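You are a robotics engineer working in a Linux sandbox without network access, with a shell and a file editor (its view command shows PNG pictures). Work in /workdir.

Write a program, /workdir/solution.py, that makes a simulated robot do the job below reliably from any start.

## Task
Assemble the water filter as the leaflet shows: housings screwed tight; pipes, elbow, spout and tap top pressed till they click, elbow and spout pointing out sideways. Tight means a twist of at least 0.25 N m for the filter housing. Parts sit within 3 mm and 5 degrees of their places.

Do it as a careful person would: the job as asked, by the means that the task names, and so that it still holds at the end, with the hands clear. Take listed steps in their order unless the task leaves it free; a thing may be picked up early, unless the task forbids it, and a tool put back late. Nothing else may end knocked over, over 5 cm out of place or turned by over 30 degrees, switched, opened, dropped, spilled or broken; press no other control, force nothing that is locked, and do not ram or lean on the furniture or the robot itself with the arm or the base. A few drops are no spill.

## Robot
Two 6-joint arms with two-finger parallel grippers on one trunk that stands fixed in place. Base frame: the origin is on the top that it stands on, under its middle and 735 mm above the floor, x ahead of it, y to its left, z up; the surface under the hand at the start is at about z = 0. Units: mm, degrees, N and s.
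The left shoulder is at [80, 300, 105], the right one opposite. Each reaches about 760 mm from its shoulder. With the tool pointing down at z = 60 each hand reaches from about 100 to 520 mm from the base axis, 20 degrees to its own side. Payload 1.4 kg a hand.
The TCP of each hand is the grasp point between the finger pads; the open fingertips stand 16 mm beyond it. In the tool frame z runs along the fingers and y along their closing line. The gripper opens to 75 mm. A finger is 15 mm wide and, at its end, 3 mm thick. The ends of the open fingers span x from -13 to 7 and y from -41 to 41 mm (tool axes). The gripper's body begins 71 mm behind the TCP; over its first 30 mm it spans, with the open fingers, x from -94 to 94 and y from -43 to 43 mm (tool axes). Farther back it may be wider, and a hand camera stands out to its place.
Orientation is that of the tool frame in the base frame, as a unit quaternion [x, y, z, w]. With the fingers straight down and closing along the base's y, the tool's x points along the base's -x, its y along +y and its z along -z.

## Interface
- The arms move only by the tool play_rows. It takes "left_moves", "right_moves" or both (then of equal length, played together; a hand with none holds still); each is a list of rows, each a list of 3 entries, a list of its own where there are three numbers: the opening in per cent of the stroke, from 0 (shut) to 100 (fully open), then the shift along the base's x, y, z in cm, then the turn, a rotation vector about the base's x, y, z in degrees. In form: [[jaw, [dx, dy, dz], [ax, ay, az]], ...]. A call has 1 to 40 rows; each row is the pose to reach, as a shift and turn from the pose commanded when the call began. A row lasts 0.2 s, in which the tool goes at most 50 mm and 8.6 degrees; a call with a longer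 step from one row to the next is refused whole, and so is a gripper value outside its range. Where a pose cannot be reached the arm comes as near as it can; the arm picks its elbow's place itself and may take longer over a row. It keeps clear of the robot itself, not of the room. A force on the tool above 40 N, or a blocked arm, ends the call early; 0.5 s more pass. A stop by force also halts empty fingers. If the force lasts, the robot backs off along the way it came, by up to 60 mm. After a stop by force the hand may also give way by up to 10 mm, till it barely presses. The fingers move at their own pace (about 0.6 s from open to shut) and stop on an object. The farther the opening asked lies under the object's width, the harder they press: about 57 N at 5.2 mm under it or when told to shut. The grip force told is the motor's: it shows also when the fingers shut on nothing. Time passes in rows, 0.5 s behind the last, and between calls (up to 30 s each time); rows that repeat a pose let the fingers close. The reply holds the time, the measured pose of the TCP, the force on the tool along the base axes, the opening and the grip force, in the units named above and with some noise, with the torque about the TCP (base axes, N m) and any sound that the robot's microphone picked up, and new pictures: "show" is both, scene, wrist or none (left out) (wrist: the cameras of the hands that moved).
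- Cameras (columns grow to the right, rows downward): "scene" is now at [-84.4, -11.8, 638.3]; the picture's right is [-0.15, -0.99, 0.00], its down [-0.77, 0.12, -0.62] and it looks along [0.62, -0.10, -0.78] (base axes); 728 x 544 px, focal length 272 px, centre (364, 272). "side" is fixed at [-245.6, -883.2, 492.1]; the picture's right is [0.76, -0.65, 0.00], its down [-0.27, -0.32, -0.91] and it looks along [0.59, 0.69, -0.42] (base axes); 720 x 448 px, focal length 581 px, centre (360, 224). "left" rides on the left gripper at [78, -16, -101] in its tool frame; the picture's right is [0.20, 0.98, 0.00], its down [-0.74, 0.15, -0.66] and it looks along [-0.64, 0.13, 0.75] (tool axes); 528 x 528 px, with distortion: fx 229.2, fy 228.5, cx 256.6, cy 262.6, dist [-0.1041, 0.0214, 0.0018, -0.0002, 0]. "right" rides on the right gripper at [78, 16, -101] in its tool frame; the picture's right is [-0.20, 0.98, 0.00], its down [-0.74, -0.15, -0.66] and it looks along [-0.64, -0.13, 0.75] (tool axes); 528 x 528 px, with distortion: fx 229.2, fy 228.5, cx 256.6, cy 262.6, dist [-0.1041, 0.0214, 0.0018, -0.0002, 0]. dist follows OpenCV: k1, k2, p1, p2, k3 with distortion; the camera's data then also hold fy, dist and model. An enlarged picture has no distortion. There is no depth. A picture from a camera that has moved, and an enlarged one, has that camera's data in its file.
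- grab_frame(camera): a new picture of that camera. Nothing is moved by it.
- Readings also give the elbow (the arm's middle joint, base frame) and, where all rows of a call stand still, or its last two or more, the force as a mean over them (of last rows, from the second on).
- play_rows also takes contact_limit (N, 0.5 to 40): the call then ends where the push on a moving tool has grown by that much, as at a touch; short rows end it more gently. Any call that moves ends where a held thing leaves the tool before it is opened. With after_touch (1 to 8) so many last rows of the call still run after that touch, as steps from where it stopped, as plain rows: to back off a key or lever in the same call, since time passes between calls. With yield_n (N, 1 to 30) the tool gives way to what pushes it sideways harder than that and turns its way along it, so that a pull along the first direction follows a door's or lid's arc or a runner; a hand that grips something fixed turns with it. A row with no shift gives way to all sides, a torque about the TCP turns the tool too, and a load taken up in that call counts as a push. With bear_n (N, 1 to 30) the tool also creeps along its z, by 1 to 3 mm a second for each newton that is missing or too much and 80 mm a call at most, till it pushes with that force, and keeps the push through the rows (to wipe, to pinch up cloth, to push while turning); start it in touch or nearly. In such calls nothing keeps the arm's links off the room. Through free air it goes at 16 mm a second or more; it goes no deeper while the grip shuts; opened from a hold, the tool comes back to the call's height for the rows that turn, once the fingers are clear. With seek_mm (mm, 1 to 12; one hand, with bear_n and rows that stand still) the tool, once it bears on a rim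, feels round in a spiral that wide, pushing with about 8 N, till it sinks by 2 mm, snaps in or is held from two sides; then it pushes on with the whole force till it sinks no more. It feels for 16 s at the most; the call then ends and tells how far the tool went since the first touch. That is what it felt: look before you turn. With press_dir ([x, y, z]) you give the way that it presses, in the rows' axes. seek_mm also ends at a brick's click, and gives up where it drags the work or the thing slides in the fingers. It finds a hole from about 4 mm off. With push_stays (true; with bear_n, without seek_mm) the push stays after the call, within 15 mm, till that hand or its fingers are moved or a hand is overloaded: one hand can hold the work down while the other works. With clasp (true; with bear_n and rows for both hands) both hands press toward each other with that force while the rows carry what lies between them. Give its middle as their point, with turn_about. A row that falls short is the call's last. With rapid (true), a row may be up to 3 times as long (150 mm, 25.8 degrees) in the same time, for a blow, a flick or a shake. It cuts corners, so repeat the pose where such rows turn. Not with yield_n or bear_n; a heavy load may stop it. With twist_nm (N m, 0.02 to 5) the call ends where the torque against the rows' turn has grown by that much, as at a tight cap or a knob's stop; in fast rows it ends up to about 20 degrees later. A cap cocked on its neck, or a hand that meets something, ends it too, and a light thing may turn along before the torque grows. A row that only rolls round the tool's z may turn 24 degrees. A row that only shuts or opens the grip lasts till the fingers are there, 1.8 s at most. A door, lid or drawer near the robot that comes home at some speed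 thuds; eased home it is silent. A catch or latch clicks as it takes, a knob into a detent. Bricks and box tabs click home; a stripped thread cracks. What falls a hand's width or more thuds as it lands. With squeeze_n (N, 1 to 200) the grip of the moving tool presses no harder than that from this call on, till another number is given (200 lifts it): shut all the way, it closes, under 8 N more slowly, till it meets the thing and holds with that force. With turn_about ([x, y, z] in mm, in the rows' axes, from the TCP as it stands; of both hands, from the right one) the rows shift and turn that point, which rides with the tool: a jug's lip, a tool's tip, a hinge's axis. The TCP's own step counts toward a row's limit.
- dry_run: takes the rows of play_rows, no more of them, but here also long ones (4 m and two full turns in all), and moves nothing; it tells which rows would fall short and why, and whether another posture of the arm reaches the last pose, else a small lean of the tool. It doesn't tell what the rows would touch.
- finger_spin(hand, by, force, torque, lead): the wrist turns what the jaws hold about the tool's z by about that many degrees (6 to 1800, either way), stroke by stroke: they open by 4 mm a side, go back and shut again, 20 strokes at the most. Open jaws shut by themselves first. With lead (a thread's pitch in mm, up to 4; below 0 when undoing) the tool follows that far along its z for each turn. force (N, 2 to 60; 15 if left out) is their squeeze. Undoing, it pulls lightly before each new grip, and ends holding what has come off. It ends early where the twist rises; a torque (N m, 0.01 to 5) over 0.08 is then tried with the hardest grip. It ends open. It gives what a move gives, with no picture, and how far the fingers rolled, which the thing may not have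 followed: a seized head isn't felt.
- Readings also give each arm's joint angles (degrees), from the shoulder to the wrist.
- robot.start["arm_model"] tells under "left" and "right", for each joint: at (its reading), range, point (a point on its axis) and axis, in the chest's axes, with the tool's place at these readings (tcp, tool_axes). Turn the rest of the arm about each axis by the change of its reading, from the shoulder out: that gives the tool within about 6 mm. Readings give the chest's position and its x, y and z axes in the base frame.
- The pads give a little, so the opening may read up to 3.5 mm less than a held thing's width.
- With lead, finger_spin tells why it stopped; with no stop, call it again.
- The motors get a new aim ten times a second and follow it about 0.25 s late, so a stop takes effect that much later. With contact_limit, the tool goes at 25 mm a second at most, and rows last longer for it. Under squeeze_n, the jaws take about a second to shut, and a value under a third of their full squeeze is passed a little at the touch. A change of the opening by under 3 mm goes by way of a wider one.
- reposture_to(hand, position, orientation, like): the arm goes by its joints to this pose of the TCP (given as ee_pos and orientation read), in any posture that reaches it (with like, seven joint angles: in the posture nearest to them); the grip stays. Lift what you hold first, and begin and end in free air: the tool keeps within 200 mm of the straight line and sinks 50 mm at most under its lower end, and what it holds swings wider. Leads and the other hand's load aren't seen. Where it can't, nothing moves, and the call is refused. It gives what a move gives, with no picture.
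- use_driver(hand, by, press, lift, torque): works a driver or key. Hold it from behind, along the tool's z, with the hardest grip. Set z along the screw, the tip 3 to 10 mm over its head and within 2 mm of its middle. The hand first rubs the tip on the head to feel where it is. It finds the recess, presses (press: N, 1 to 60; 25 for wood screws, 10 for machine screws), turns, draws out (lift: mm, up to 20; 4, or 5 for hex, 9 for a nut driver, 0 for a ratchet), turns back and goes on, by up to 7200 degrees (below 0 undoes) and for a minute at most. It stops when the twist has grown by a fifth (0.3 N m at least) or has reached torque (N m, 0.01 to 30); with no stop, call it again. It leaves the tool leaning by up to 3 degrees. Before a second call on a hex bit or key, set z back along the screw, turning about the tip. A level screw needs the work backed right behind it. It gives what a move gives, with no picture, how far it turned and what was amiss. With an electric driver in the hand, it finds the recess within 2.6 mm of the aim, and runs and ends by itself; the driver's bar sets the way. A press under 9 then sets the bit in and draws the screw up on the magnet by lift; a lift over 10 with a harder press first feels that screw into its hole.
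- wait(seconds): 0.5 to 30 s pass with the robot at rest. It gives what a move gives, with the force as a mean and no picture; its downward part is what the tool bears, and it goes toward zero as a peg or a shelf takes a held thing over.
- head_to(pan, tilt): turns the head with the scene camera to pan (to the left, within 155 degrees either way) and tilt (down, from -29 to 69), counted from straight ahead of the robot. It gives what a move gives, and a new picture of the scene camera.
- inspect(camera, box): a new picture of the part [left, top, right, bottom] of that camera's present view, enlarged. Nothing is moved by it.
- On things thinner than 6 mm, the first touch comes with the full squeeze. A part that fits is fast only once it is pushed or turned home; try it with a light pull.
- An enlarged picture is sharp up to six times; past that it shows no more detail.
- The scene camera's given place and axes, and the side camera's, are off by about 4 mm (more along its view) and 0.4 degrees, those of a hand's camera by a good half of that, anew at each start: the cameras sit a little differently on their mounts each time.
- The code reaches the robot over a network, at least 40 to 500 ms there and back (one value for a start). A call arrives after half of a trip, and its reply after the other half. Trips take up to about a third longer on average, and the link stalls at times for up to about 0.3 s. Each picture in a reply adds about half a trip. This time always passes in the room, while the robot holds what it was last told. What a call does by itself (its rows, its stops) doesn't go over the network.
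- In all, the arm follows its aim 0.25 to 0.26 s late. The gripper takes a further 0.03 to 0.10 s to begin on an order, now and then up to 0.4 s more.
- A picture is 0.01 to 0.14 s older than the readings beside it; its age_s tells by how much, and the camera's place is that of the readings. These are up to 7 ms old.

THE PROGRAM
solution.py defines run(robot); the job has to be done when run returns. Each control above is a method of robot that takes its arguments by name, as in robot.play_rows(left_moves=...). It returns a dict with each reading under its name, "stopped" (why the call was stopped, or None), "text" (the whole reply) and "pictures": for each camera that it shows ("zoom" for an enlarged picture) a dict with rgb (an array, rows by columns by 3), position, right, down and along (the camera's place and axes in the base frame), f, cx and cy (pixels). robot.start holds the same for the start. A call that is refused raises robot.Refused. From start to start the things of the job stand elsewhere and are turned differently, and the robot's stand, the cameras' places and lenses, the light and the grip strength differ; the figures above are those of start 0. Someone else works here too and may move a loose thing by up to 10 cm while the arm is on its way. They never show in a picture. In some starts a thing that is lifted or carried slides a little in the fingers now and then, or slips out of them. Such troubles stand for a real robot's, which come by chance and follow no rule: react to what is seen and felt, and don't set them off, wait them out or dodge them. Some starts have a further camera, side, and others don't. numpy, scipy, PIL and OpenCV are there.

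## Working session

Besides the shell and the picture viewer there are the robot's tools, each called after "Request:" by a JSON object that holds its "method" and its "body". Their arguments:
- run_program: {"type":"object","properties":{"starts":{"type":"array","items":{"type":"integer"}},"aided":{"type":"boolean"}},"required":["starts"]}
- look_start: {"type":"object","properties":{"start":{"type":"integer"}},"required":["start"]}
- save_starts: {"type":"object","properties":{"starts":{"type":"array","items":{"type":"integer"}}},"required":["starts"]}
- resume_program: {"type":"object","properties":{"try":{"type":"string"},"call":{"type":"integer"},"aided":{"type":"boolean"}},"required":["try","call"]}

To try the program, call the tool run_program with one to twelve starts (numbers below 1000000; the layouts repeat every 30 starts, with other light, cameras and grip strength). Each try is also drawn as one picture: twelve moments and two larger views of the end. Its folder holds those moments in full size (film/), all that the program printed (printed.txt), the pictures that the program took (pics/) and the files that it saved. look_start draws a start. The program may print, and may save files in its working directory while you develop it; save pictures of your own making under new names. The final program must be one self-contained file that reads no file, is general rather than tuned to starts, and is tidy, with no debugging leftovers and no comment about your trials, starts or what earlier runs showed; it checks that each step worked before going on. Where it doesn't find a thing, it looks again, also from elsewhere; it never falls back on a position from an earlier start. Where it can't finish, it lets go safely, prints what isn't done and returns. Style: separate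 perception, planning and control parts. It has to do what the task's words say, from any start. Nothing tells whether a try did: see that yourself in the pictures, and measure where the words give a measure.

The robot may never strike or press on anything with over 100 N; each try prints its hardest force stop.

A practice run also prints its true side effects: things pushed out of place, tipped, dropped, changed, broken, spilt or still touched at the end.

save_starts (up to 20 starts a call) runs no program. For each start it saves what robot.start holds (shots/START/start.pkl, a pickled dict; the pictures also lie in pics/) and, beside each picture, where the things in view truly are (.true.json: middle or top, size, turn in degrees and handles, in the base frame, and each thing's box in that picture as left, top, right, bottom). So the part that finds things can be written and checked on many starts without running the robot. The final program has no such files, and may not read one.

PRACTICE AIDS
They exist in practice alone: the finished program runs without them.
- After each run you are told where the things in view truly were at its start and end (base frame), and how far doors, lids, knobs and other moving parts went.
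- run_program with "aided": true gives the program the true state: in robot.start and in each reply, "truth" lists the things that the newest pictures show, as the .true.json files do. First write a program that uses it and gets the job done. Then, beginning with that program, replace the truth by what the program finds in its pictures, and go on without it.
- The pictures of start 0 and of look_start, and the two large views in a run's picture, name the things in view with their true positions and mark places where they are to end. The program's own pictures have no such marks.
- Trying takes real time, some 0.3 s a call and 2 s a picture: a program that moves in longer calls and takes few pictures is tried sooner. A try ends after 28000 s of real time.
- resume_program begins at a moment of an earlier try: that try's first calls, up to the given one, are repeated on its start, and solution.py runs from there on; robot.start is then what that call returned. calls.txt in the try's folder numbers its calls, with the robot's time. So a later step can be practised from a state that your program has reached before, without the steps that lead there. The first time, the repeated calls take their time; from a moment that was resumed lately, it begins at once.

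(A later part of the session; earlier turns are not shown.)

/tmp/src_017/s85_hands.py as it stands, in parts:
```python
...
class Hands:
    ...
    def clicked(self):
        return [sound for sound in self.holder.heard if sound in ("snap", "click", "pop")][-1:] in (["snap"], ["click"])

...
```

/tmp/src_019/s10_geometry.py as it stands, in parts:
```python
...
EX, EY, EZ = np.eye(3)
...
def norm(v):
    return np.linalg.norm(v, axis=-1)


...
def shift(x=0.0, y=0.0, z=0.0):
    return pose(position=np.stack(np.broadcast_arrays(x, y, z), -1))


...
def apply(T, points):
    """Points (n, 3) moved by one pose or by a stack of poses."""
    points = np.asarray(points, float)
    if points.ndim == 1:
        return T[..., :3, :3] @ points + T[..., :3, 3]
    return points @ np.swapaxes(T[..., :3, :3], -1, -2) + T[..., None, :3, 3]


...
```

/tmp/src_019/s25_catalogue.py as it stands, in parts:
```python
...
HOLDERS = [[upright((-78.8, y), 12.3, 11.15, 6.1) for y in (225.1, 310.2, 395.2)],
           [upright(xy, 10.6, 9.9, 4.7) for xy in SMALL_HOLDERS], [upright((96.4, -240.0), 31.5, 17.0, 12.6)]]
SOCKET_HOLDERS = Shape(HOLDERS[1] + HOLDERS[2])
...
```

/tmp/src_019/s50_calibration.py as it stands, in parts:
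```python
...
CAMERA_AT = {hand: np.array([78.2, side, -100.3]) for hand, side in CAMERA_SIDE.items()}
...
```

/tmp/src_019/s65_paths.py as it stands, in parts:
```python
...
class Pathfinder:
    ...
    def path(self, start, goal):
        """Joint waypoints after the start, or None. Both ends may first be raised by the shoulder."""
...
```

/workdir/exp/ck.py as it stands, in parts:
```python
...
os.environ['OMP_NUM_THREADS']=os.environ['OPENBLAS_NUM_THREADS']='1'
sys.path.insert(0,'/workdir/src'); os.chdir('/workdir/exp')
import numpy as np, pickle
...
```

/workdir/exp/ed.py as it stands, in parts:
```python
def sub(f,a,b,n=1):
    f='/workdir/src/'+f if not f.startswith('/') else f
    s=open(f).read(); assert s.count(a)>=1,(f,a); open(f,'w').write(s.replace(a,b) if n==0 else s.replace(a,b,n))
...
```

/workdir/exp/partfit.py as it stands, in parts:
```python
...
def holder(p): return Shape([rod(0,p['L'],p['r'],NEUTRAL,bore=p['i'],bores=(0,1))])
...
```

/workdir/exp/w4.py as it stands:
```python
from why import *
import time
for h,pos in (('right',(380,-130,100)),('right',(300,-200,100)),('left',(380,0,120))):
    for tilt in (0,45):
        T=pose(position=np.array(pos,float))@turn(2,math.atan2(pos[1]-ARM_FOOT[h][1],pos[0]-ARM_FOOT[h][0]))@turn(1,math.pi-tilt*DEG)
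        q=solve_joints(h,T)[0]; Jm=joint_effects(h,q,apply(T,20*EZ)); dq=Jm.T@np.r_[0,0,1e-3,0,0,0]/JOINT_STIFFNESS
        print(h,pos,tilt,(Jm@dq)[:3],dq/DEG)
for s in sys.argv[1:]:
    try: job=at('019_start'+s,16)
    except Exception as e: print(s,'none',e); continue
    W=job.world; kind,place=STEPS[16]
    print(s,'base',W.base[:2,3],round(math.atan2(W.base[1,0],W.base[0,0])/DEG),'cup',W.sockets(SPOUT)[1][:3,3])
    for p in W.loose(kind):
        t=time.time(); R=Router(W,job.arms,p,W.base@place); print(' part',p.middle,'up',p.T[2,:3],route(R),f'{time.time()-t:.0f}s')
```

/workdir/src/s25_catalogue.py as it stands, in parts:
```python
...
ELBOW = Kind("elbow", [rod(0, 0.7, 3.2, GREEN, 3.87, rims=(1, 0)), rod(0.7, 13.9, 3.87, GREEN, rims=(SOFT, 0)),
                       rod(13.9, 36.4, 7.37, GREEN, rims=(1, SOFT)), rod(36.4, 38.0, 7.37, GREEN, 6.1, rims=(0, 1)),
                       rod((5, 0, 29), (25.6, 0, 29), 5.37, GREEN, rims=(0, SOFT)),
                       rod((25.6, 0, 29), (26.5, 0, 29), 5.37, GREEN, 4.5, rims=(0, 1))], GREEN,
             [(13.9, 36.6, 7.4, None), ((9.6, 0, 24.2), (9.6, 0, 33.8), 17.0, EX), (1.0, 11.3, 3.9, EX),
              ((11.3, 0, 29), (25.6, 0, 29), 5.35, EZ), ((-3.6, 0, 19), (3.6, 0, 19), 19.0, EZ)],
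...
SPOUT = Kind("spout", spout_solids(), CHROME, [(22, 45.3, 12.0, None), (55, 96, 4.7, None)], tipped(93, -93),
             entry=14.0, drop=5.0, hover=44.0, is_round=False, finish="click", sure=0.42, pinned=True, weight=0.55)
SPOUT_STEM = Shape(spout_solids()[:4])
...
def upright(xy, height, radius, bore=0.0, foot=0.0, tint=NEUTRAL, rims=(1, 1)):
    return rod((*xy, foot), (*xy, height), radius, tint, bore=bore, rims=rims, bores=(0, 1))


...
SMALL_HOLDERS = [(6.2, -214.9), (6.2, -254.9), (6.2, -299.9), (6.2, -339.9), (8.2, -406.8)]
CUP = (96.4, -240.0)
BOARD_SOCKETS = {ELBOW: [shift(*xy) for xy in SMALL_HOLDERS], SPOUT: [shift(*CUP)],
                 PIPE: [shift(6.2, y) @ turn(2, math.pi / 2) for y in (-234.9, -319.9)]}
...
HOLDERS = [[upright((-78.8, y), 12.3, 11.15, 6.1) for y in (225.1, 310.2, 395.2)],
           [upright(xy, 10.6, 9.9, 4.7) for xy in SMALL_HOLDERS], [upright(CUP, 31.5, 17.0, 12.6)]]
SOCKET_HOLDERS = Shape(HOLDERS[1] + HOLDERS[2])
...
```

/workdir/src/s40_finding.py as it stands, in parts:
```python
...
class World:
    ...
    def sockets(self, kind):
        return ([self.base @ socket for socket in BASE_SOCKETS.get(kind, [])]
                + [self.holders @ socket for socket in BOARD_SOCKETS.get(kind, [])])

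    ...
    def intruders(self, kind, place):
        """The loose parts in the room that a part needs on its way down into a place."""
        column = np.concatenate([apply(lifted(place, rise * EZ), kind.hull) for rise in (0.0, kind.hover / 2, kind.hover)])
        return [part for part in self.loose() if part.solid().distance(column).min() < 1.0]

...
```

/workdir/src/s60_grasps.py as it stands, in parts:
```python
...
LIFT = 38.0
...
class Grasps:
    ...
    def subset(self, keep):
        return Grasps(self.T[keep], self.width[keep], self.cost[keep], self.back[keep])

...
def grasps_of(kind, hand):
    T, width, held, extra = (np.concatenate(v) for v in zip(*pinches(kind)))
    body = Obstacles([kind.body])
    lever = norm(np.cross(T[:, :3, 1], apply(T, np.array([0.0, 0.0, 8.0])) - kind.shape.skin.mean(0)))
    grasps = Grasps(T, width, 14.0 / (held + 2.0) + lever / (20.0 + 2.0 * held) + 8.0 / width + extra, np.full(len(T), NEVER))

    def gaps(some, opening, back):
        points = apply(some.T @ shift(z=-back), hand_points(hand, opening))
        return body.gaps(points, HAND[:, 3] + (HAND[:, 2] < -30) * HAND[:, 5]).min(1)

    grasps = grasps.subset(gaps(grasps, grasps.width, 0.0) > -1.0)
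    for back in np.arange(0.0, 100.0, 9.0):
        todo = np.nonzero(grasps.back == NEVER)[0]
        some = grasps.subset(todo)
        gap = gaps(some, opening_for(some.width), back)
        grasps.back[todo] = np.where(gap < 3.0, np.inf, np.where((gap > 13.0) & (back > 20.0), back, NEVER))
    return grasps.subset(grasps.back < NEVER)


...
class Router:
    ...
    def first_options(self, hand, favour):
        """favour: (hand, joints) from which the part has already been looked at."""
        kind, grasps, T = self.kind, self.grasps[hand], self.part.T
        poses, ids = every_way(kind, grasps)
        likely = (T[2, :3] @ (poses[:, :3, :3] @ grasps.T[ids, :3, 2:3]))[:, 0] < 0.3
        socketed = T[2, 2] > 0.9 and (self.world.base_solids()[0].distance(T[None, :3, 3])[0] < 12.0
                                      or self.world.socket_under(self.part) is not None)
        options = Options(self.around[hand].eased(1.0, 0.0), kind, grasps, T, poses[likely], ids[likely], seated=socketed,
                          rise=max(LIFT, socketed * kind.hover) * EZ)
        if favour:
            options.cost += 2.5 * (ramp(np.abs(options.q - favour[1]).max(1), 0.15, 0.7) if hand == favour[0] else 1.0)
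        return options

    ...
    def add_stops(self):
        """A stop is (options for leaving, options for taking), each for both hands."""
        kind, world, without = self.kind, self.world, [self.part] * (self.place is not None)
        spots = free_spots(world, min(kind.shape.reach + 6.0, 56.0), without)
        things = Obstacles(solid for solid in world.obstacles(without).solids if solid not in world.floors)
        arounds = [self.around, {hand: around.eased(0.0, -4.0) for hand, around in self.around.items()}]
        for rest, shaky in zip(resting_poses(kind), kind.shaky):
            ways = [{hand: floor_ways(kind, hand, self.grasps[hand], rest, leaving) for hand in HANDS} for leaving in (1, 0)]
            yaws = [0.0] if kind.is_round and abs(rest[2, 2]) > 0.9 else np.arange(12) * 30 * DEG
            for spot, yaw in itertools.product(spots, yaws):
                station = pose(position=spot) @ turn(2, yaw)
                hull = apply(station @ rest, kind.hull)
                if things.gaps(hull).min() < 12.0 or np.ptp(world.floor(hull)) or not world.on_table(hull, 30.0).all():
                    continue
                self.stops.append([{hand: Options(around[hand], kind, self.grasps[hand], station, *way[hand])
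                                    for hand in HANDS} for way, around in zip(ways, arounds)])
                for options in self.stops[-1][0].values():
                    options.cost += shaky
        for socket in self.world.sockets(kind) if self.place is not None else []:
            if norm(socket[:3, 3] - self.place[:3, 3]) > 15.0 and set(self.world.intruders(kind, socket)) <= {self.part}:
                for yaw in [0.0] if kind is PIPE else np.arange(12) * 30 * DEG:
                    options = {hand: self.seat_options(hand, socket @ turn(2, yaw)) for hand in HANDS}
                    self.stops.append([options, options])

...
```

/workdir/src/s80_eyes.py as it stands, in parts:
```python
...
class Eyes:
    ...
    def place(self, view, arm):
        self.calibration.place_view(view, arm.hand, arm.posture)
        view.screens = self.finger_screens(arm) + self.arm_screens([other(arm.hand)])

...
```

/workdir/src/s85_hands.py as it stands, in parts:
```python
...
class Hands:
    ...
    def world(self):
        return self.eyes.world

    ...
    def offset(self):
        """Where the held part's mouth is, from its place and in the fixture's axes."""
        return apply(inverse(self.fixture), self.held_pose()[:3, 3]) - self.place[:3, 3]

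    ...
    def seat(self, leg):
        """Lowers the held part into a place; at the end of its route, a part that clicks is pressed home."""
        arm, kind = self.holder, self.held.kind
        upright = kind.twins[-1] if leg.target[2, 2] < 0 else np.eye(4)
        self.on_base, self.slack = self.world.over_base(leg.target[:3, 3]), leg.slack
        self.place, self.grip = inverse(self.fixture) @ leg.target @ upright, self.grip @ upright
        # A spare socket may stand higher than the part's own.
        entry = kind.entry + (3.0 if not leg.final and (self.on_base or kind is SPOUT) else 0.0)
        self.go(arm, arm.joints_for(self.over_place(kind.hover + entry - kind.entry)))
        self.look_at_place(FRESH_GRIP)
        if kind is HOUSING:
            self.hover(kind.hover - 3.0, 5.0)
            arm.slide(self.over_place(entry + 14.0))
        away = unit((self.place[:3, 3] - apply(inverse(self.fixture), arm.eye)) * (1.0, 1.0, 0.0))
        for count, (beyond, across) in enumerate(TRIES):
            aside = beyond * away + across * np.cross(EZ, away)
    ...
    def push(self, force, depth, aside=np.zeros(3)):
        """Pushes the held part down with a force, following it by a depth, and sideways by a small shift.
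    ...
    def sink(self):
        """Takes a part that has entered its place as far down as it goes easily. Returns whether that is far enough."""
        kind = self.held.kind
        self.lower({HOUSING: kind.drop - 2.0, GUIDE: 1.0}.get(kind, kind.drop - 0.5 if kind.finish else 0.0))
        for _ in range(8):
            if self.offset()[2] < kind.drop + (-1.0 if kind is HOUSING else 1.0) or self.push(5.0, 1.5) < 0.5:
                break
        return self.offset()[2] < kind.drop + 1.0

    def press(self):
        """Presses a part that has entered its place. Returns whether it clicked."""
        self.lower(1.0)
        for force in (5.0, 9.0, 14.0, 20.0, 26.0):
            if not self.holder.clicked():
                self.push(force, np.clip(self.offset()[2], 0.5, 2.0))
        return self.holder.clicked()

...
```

View /workdir/v/m.png

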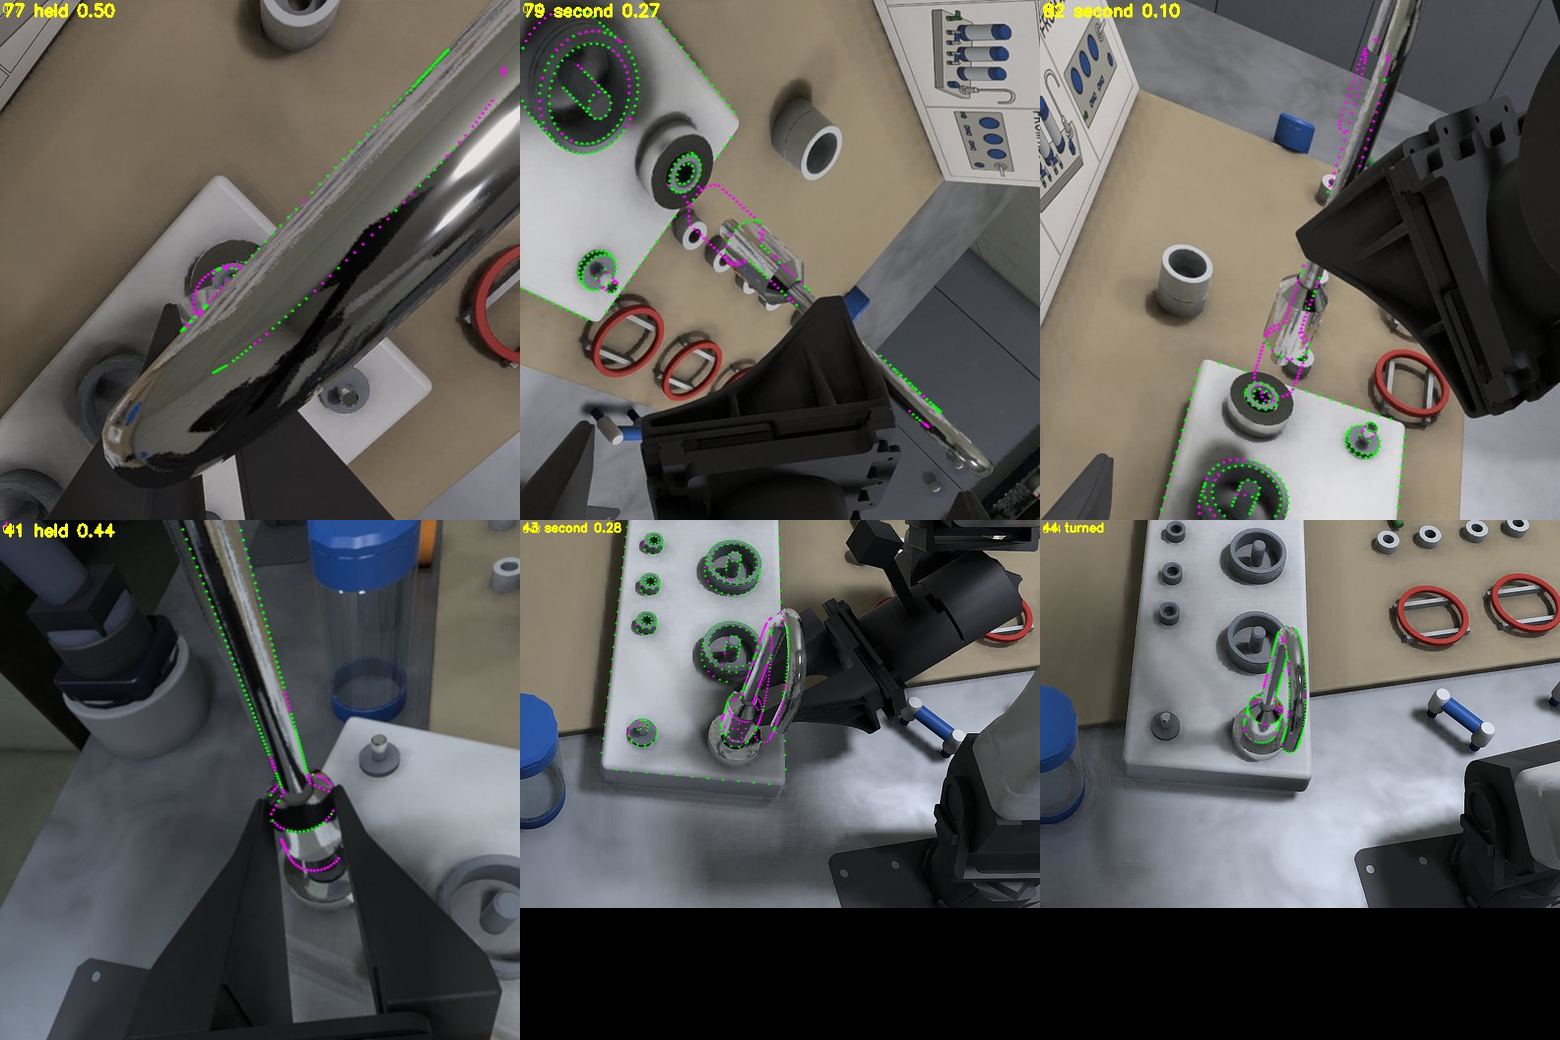

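```bash
cd /workdir && for f in runs/01[4-8]*/log.txt; do awk -v f=$f '/^STEP/{on=($2==16)} on&&/onward.*stop.*1\.00\]/{print f, substr($0,1,70); n=9; next} n>0&&/entered|down|push|TEXT|TROUBLE|leg |socketed|heard/{print "    ", substr($0,1,120); n--}' $f; done | head -50; grep -n "heard\|TEXT" src/devlog.py | cut -c1-200
```

```text
runs/015_start0/log.txt   onward 24.99 stop [172.8 -143.3 41.0] [0.02 0.01 1.00]
       entered [0.88 3.35 10.6] of 14.00
       down [1.07 3.80 0.98]
       leg left 15.37 stop tilt 46 > 44 w 10.00 at [196.3 -150.5 130.4] [call 963 t 1956 cpu 254 mem 412]
        socketed 0.52 [-2.11 0.24 1.90] [0.23 1.25 2.80] #270
      TROUBLE the fingers met something on their way [call 970 t 1972 cpu 255 mem 412]
       leg left 21.28 stop tilt 46 > 44 w 10.00 at [196.4 -148.7 130.5] [call 982 t 1980 cpu 256 mem 412]
        socketed 0.47 [-2.62 -0.16 2.17] [-0.04 1.70 -0.01] #280
runs/015_start0/log.txt   onward 13.35 stop [172.3 -143.2 41.3] [-0.01 0.01 1.00]
       entered [-1.14 -1.54 15.7] of 14.00
       push 3.50 [0.12 -2.58 9.20] read [-0.70 3.70 0.10] 8.90
       down [0.49 -2.12 8.87]
       push 5.00 [-0.58 -3.12 6.11] read [1.00 -3.60 4.20] 8.90
        TEXT 998 (heard: snap)
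       push 5.00 [-0.17 -2.99 4.24] read [2.00 -1.80 4.20] 8.90
       leg left 3.63 final tilt 60 > 59 w 10.00 at [152.5 -162.7 129.6] [call 1001 t 2020 cpu 258 mem 412]
        socketed 0.54 [0.80 -0.20 -1.40] [2.45 1.42 -12.8] #287
        TEXT 1008 (heard: pop)
runs/015_start1/log.txt   onward 36.69 stop [381.1 -35.7 45.4] [0.00 -0.00 1.00]
       entered [0.97 -0.61 7.81] of 14.00
       down [0.53 -0.12 5.26]
       leg right 25.71 stop tilt 60 > 60 w 10.00 at [355.0 -36.0 134.3] [call 945 t 2071 cpu 191 mem 402]
        socketed 0.53 [0.85 5.58 0.86] [3.24 -1.05 3.86] #313
runs/015_start1/log.txt   onward 23.90 stop [381.2 -35.7 45.5] [0.00 0.00 1.00]
       entered [1.53 -0.53 13.0] of 14.00
       push 3.50 [-1.23 1.44 11.1] read [-1.70 -7.90 -2.50] 9.00
       down [-1.75 2.13 10.4]
       push 5.00 [0.94 -1.22 0.05] read [2.10 3.50 3.30] 9.00
       leg right 14.45 stop tilt 45 > 45 w 10.00 at [382.7 -9.66 134.3] [call 965 t 2111 cpu 194 mem 402]
        socketed 0.61 [-0.48 -4.50 2.45] [-2.98 0.43 0.64] #320
runs/015_start1/log.txt   onward 12.90 stop [381.6 -35.9 45.5] [-0.00 0.00 1.00]
       entered [0.60 1.30 11.2] of 14.00
       down [0.31 1.38 4.93]
       leg right 3.40 final tilt 60 > 60 w 10.00 at [408.4 -35.9 134.2] [call 981 t 2141 cpu 197 mem 402]
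        socketed 0.59 [-0.75 -6.18 2.04] [-3.77 0.60 3.12] #327
       entered [-1.18 1.44 12.3] of 14.00
       push 3.50 [0.10 -0.11 11.5] read [5.30 5.80 3.60] 9.00
       push 3.50 [-0.71 1.19 10.8] read [-1.20 -1.10 3.30] 9.00
        TEXT 997 (heard: snap)
       down [-1.53 1.66 -0.26]
runs/015_start3/log.txt   onward 13.61 stop [436.0 -106.3 46.6] [-0.00 -0.01 1.00]
       entered [-0.37 0.41 11.2] of 14.00
       down [-0.56 2.45 6.06]
        TEXT 777 (heard: snap)
       push 5.00 [-0.96 0.80 -1.69] read [1.70 1.10 4.30] 9.00
       leg right 3.56 final tilt 45 > 46 w 10.00 at [420.9 -84.0 135.3] [call 780 t 1818 cpu 133 mem 401]
        socketed 0.58 [0.19 -1.06 -0.01] [-0.94 -0.05 -1.23] #278
        TEXT 786 (heard: pop)
       entered [0.06 0.17 11.5] of 14.00
       down [0.97 -0.68 2.34]
33:                if extra: log('   TEXT',self.calls,extra)
```

```bash
cd /workdir && cat > /tmp/e5.py <<'EOF'
import sys; sys.path.insert(0,'/workdir/exp')
from ed import *
f='s25_catalogue.py'
sub(f,"CUP = (96.4, -240.0)\nBOARD_SOCKETS = {ELBOW: [shift(*xy) for xy in SMALL_HOLDERS], SPOUT: [shift(*CUP)],","BOARD_SOCKETS = {ELBOW: [shift(*xy) for xy in SMALL_HOLDERS],")
sub(f,"[upright(CUP, 31.5, 17.0, 12.6)]","[upright((96.4, -240.0), 31.5, 17.0, 12.6)]")
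sub(f,"hover=44.0, ","")
f='s60_grasps.py'
sub(f,"            if norm(socket[:3, 3] - self.place[:3, 3]) > 15.0 and set(self.world.intruders(kind, socket)) <= {self.part}:",
"""            spare = kind is SPOUT or norm(socket[:3, 3] - self.place[:3, 3]) > 15.0
            if spare and set(world.intruders(kind, socket)) <= {self.part}:""")
sub(f,"for socket in self.world.sockets(kind) if","for socket in world.sockets(kind) if")
sub(f,"rise=max(LIFT, socketed * kind.hover) * EZ)","rise=max(LIFT, socketed * kind.hover) * EZ)")
sub(f,"    grasps = grasps.subset(gaps(grasps, grasps.width, 0.0) > -1.0)\n","""    # Held from its top, the spout has its hook right before the camera.
    seeing = (kind is not SPOUT) | (body.gaps(apply(T, CAMERA_AT[hand])) > 45.0) & (T[:, 2, 2] > -0.8)
    grasps = grasps.subset(seeing & (gaps(grasps, grasps.width, 0.0) > -1.0))
""")
f='s85_hands.py'
sub(f,"entry = kind.entry + (3.0 if not leg.final and (self.on_base or kind is SPOUT) else 0.0)","entry = kind.entry + (3.0 if self.on_base and not leg.final else 0.0)")
sub(f,"""            if not self.holder.clicked():
                self.push(""","""            astray = norm(self.offset()[:2]) > 7.0 or self.offset()[2] < -7.0
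            if not self.holder.clicked() and not astray:
                self.push(""")
sub(f,"or self.push(5.0, 1.5) < 0.5:","or self.push(3.0 if kind is SPOUT else 5.0, 1.5) < 0.5:")
EOF
python3 /tmp/e5.py && cd exp && sed -i "s/,'cup',W.sockets(SPOUT)\[1\]\[:3,3\]//" w4.py && python3 w4.py 1 10 11 12 16 17 18 19 | tail -n +7 | cut -c1-150 | sed -E 's/ up\[[^]]*\]//g; s/ at\[[^]]*\]//g' ; python3 plan6.py 16 0 40
```

```text
1 base [356.7  98.7] -90
 part [430.9 413.9  21.8] up [ 0.   1.  -0.1] NONE take=False 1s
10 base [356.4 101.7] -91
 part [509.6 127.4  21.3] up [-0.   1.  -0.1] NONE take=False 0s
11 base [351.3   1.1] -90
 part [ 393.1 -316.5   22.9] up [-0.   1.  -0.1] NONE take=False 0s
12 base [360.3 -90.6] -90
 part [ 389.2 -389.5   21.6] up [-0.2  1.   0. ] NONE take=False 0s
16 base [349.9  51.4] -90
 part [500.7 126.7  21.2] up [-0.   1.  -0.1] NONE take=False 0s
17 base [ 256.8 -127.2] -179
 part [ 299.3 -252.    20.9] up [-0.   1.  -0.1] NONE take=False 0s
18 base [376.9  12.4] -89
 part [225.7  -0.   16.8] up [-0.4  0.9  0. ] NONE take=False 0s
19 base [346.1 -45. ] -90
 part [ 484.4 -186.2   20.7] up [ 0.   1.  -0.1] NONE take=False 0s
  0 base [ 315. -148.] yaw 166  Xtake [ 384. -446.   22.] up[ 0.   1.  -0.1] yb-98 0s
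  1 base [355.  99.] yaw -90  Xtake [152. -76.  10.] up[ 0.   1.  -0.1] yb99 0s
  2 base [353. 100.] yaw -90  Xtake [142. -40.  10.] up[ 0.   1.  -0.1] yb100 0s
  3 base [ 375. -197.] yaw -96  Xtake [ 174. -521.   10.] up[ 0.  -1.  -0.1] yb-204 0s
  4 base [482.   1.] yaw -11  Xtake [ 199. -510.   10.] up[ 0.   1.  -0.1] yb-97 0s
  5 base [348. 197.] yaw -90  Xtake [475. 117.  22.] up[ 0.  -1.  -0.1] yb196 0s
  6 base [273. -55.] yaw 166  Xtake [ 315. -582.   10.] up[ 0.   1.  -0.1] yb-45 0s
  7 base [277.  11.] yaw 2  Xtake [ 452. -427.   10.] up[ 0.   1.  -0.1] yb99 0s
  8 base [277.   6.] yaw 93  Xtake [ 249. -530.   10.] up[ 0.   1.  -0.1] yb0 0s
  9 base [520.  78.] yaw 175  Xtake [ 315. -260.   22.] up[ 0.  -1.  -0.1] yb3 0s
  10 base [ 315. -148.] yaw 166  Xtake [ 491. -396.   22.] up[ 0.   1.  -0.1] yb-98 0s
  11 base [355.  99.] yaw -90  Xtake [161.  70.  10.] up[ 0.   1.  -0.1] yb99 0s
  12 base [353. 100.] yaw -90  Xtake [473. -16.  22.] up[ 0.   1.  -0.1] yb100 0s
  13 base [ 504. -130.] yaw -165  Xtake [ 138. -402.   10.] up[ 0.  -1.  -0.1] yb-204 0s
  14 base [410. -39.] yaw -168  Xtake [ 374. -211.   22.] up[ 0.   1.  -0.1] yb-97 0s
  15 base [348. 197.] yaw -90  Xtake [133. 163.  10.] up[ 0.   1.  -0.1] yb196 0s
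  16 base [273. -55.] yaw 166  Xtake [ 497. -560.   10.] up[ 0.   1.  -0.1] yb-45 0s
  17 base [277.  11.] yaw 2  Xtake [ 281. -435.   10.] up[ 0.   1.  -0.1] yb99 0s
  18 base [365.  49.] yaw 30  Xtake [ 467. -536.   10.] up[ 0.  -1.  -0.1] yb0 0s
  19 base [371.  90.] yaw 22  Xtake [ 434. -403.   22.] up[ 0.  -1.  -0.1] yb3 0s
  20 base [ 315. -148.] yaw 166  Xtake [ 525. -591.   10.] up[ 0.   1.  -0.1] yb-98 0s
  21 base [355.  99.] yaw -90  Xtake [ 245. -433.   10.] up[ 0.  -1.  -0.1] yb99 0s
  22 base [353. 100.] yaw -90  Xtake [ 440. -201.   22.] up[ 0.   1.  -0.1] yb100 0s
  23 base [ 453. -168.] yaw 41  Xtake [ 437. -475.   22.] up[ 0.   1.  -0.1] yb-204 0s
  24 base [ 344. -104.] yaw -178  Xtake [ 387. -613.   10.] up[ 0.  -1.  -0.1] yb-97 0s
  25 base [348. 197.] yaw -90  Xtake [ 195. -344.   10.] up[ 0.  -1.  -0.1] yb196 0s
  26 base [273. -55.] yaw 166  Xtake [ 489. -584.   10.] up[ 0.  -1.  -0.1] yb-45 0s
  27 base [277.  11.] yaw 2  Xtake [ 514. -424.   10.] up[ 0.   1.  -0.1] yb99 0s
  28 base [501.  79.] yaw -177  Xtake [268. -41.  22.] up[ 0.   1.  -0.1] yb0 0s
  29 base [260.  14.] yaw 95  Xtake [ 181. -525.   10.] up[ 0.   1.  -0.1] yb3 0s
  30 base [ 315. -148.] yaw 166  Xtake [ 518. -612.   10.] up[ 0.  -1.  -0.1] yb-98 0s
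  31 base [355.  99.] yaw -90  Xtake [133.  39.  10.] up[ 0.   1.  -0.1] yb99 0s
  32 base [353. 100.] yaw -90  Xtake [ 519. -435.   10.] up[ 0.  -1.  -0.1] yb100 0s
  33 base [ 353. -147.] yaw 73  Xtake [ 174. -548.   10.] up[ 0.  -1.  -0.1] yb-204 0s
  34 base [246. -20.] yaw -126  Xtake [ 336. -187.   22.] up[ 0.   1.  -0.1] yb-97 0s
  35 base [348. 197.] yaw -90  Xtake [ 219. -299.   10.] up[ 0.  -1.  -0.1] yb196 0s
  36 base [273. -55.] yaw 166  Xtake [ 422. -294.   22.] up[ 0.   1.  -0.1] yb-45 0s
  37 base [277.  11.] yaw 2  Xtake [ 153. -265.   10.] up[ 0.  -1.  -0.1] yb99 0s
  38 base [257.  70.] yaw 158  Xtake [ 360. -146.   22.] up[ 0.   1.  -0.1] yb0 0s
  39 base [396.  20.] yaw 110  Xtake [ 168. -459.   10.] up[ 0.   1.  -0.1] yb3 0s
16 spout bad 40 of 40 legs [40] slack 0 2s
```

```bash
cd /workdir; ls; wc -l src/*.py; grep -n "seeing" -B25 -A15 src/s60_grasps.py | head -120
```

```text
L
build.py
exp
mont.py
pics
runs
shots
solution.py
src
start0
v
    55 src/devlog.py
   184 src/s10_geometry.py
   224 src/s20_shapes.py
   251 src/s25_catalogue.py
   307 src/s30_vision.py
   478 src/s40_finding.py
   135 src/s50_calibration.py
   490 src/s60_grasps.py
   119 src/s65_paths.py
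   215 src/s70_arm.py
   306 src/s80_eyes.py
   502 src/s85_hands.py
   266 src/s90_job.py
  3532 total
53-    def __init__(self, T, width, cost, back):
54-        self.T, self.width, self.cost, self.back = T, width, cost, back
55-
56-    def __len__(self):
57-        return len(self.T)
58-
59-    def subset(self, keep):
60-        return Grasps(self.T[keep], self.width[keep], self.cost[keep], self.back[keep])
61-
62-    def plus(self, T, width, back):
63-        return Grasps(np.r_[self.T, [T]], np.r_[self.width, width], np.r_[self.cost, 0.0], np.r_[self.back, back])
64-
65-
66-@functools.lru_cache(maxsize=None)
67-def grasps_of(kind, hand):
68-    T, width, held, extra = (np.concatenate(v) for v in zip(*pinches(kind)))
69-    body = Obstacles([kind.body])
70-    lever = norm(np.cross(T[:, :3, 1], apply(T, np.array([0.0, 0.0, 8.0])) - kind.shape.skin.mean(0)))
71-    grasps = Grasps(T, width, 14.0 / (held + 2.0) + lever / (20.0 + 2.0 * held) + 8.0 / width + extra, np.full(len(T), NEVER))
72-
73-    def gaps(some, opening, back):
74-        points = apply(some.T @ shift(z=-back), hand_points(hand, opening))
75-        return body.gaps(points, HAND[:, 3] + (HAND[:, 2] < -30) * HAND[:, 5]).min(1)
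76-
77-    # Held from its top, the spout has its hook right before the camera.
78:    seeing = (kind is not SPOUT) | (body.gaps(apply(T, CAMERA_AT[hand])) > 45.0) & (T[:, 2, 2] > -0.8)
79:    grasps = grasps.subset(seeing & (gaps(grasps, grasps.width, 0.0) > -1.0))
80-    for back in np.arange(0.0, 100.0, 9.0):
81-        todo = np.nonzero(grasps.back == NEVER)[0]
82-        some = grasps.subset(todo)
83-        gap = gaps(some, opening_for(some.width), back)
84-        grasps.back[todo] = np.where(gap < 3.0, np.inf, np.where((gap > 13.0) & (back > 20.0), back, NEVER))
85-    return grasps.subset(grasps.back < NEVER)
86-
87-
88-def reach_cost(margin):
89-    """From the room that the joints have left."""
90-    return np.where(margin > 2.5 * DEG, 2.5 * ramp(margin, 14 * DEG, 2.5 * DEG) ** 2, NEVER)
91-
92-
93-class Surroundings:
94-    """What one arm, and the part that it holds, must keep clear of. slack eases the margins, in mm and in degrees.
```

```bash
cd /workdir; grep -n "def gaps" -A28 src/*.py | head -80
```

```text
src/s20_shapes.py:125:    def gaps(self, points, radii=0.0, far=25.0):
src/s20_shapes.py-126-        """The gap between each sphere (..., 3) and the nearest solid, up to far."""
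src/s20_shapes.py-127-        flat = points.reshape(-1, 3)
src/s20_shapes.py-128-        gaps = np.full(len(flat), float(far))
src/s20_shapes.py-129-        if not len(flat):
src/s20_shapes.py-130-            return gaps.reshape(points.shape[:-1])
src/s20_shapes.py-131-        radii = np.broadcast_to(radii, points.shape[:-1]).ravel()
src/s20_shapes.py-132-        low, high = ((flat.T + sign * (radii + far)).astype(np.float32) for sign in (-1, 1))
src/s20_shapes.py-133-        for k in np.nonzero((self.low < high.max(1)).all(1) & (self.high > low.min(1)).all(1))[0]:
src/s20_shapes.py-134-            a, b = self.low[k].astype(np.float32), self.high[k].astype(np.float32)
src/s20_shapes.py-135-            near = np.nonzero((low[2] < b[2]) & (low[1] < b[1]) & (high[1] > a[1])
src/s20_shapes.py-136-                              & (low[0] < b[0]) & (high[0] > a[0]))[0]
src/s20_shapes.py-137-            if len(near):
src/s20_shapes.py-138-                gaps[near] = np.minimum(gaps[near], self.solids[k].distance(flat[near]) - radii[near])
src/s20_shapes.py-139-        return gaps.reshape(points.shape[:-1])
src/s20_shapes.py-140-
src/s20_shapes.py-141-
src/s20_shapes.py-142-def thinned(points, spacing):
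src/s20_shapes.py-143-    """A subset that leaves none of the points farther away than spacing."""
src/s20_shapes.py-144-    chosen, gaps = [], norm(points - points.mean(0)) + 1e3
src/s20_shapes.py-145-    while gaps.max() > spacing:
src/s20_shapes.py-146-        chosen.append(gaps.argmax())
src/s20_shapes.py-147-        gaps = np.minimum(gaps, norm(points - points[chosen[-1]]))
src/s20_shapes.py-148-    return points[chosen]
src/s20_shapes.py-149-
src/s20_shapes.py-150-
src/s20_shapes.py-151-class Shape:
src/s20_shapes.py-152-    """The solids of a part, and its straight edges as (a, b, outward, tint)."""
src/s20_shapes.py-153-
--
src/s60_grasps.py:73:    def gaps(some, opening, back):
src/s60_grasps.py-74-        points = apply(some.T @ shift(z=-back), hand_points(hand, opening))
src/s60_grasps.py-75-        return body.gaps(points, HAND[:, 3] + (HAND[:, 2] < -30) * HAND[:, 5]).min(1)
src/s60_grasps.py-76-
src/s60_grasps.py-77-    # Held from its top, the spout has its hook right before the camera.
src/s60_grasps.py-78-    seeing = (kind is not SPOUT) | (body.gaps(apply(T, CAMERA_AT[hand])) > 45.0) & (T[:, 2, 2] > -0.8)
src/s60_grasps.py-79-    grasps = grasps.subset(seeing & (gaps(grasps, grasps.width, 0.0) > -1.0))
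src/s60_grasps.py-80-    for back in np.arange(0.0, 100.0, 9.0):
src/s60_grasps.py-81-        todo = np.nonzero(grasps.back == NEVER)[0]
src/s60_grasps.py-82-        some = grasps.subset(todo)
src/s60_grasps.py-83-        gap = gaps(some, opening_for(some.width), back)
src/s60_grasps.py-84-        grasps.back[todo] = np.where(gap < 3.0, np.inf, np.where((gap > 13.0) & (back > 20.0), back, NEVER))
src/s60_grasps.py-85-    return grasps.subset(grasps.back < NEVER)
src/s60_grasps.py-86-
src/s60_grasps.py-87-
src/s60_grasps.py-88-def reach_cost(margin):
src/s60_grasps.py-89-    """From the room that the joints have left."""
src/s60_grasps.py-90-    return np.where(margin > 2.5 * DEG, 2.5 * ramp(margin, 14 * DEG, 2.5 * DEG) ** 2, NEVER)
src/s60_grasps.py-91-
src/s60_grasps.py-92-
src/s60_grasps.py-93-class Surroundings:
src/s60_grasps.py-94-    """What one arm, and the part that it holds, must keep clear of. slack eases the margins, in mm and in degrees.
src/s60_grasps.py-95-    more: further solids."""
src/s60_grasps.py-96-
src/s60_grasps.py-97-    def __init__(self, world, arms, hand, without=(), slack=0.0, more=()):
src/s60_grasps.py-98-        self.hand, self.arm, self.world, self.slack = hand, arms[hand].kinematics(), world, np.array([slack, min(slack, 3.0)])
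src/s60_grasps.py-99-        neighbour = arm_solid(other(hand), arms[other(hand)].q)
src/s60_grasps.py-100-        self.all = Obstacles(world.obstacles(without).solids + [neighbour, *more])
src/s60_grasps.py-101-        self.body = Obstacles(s.grown(-4.0) if isinstance(s, Rods) else s for s in ROBOT_SOLIDS + [neighbour])
```

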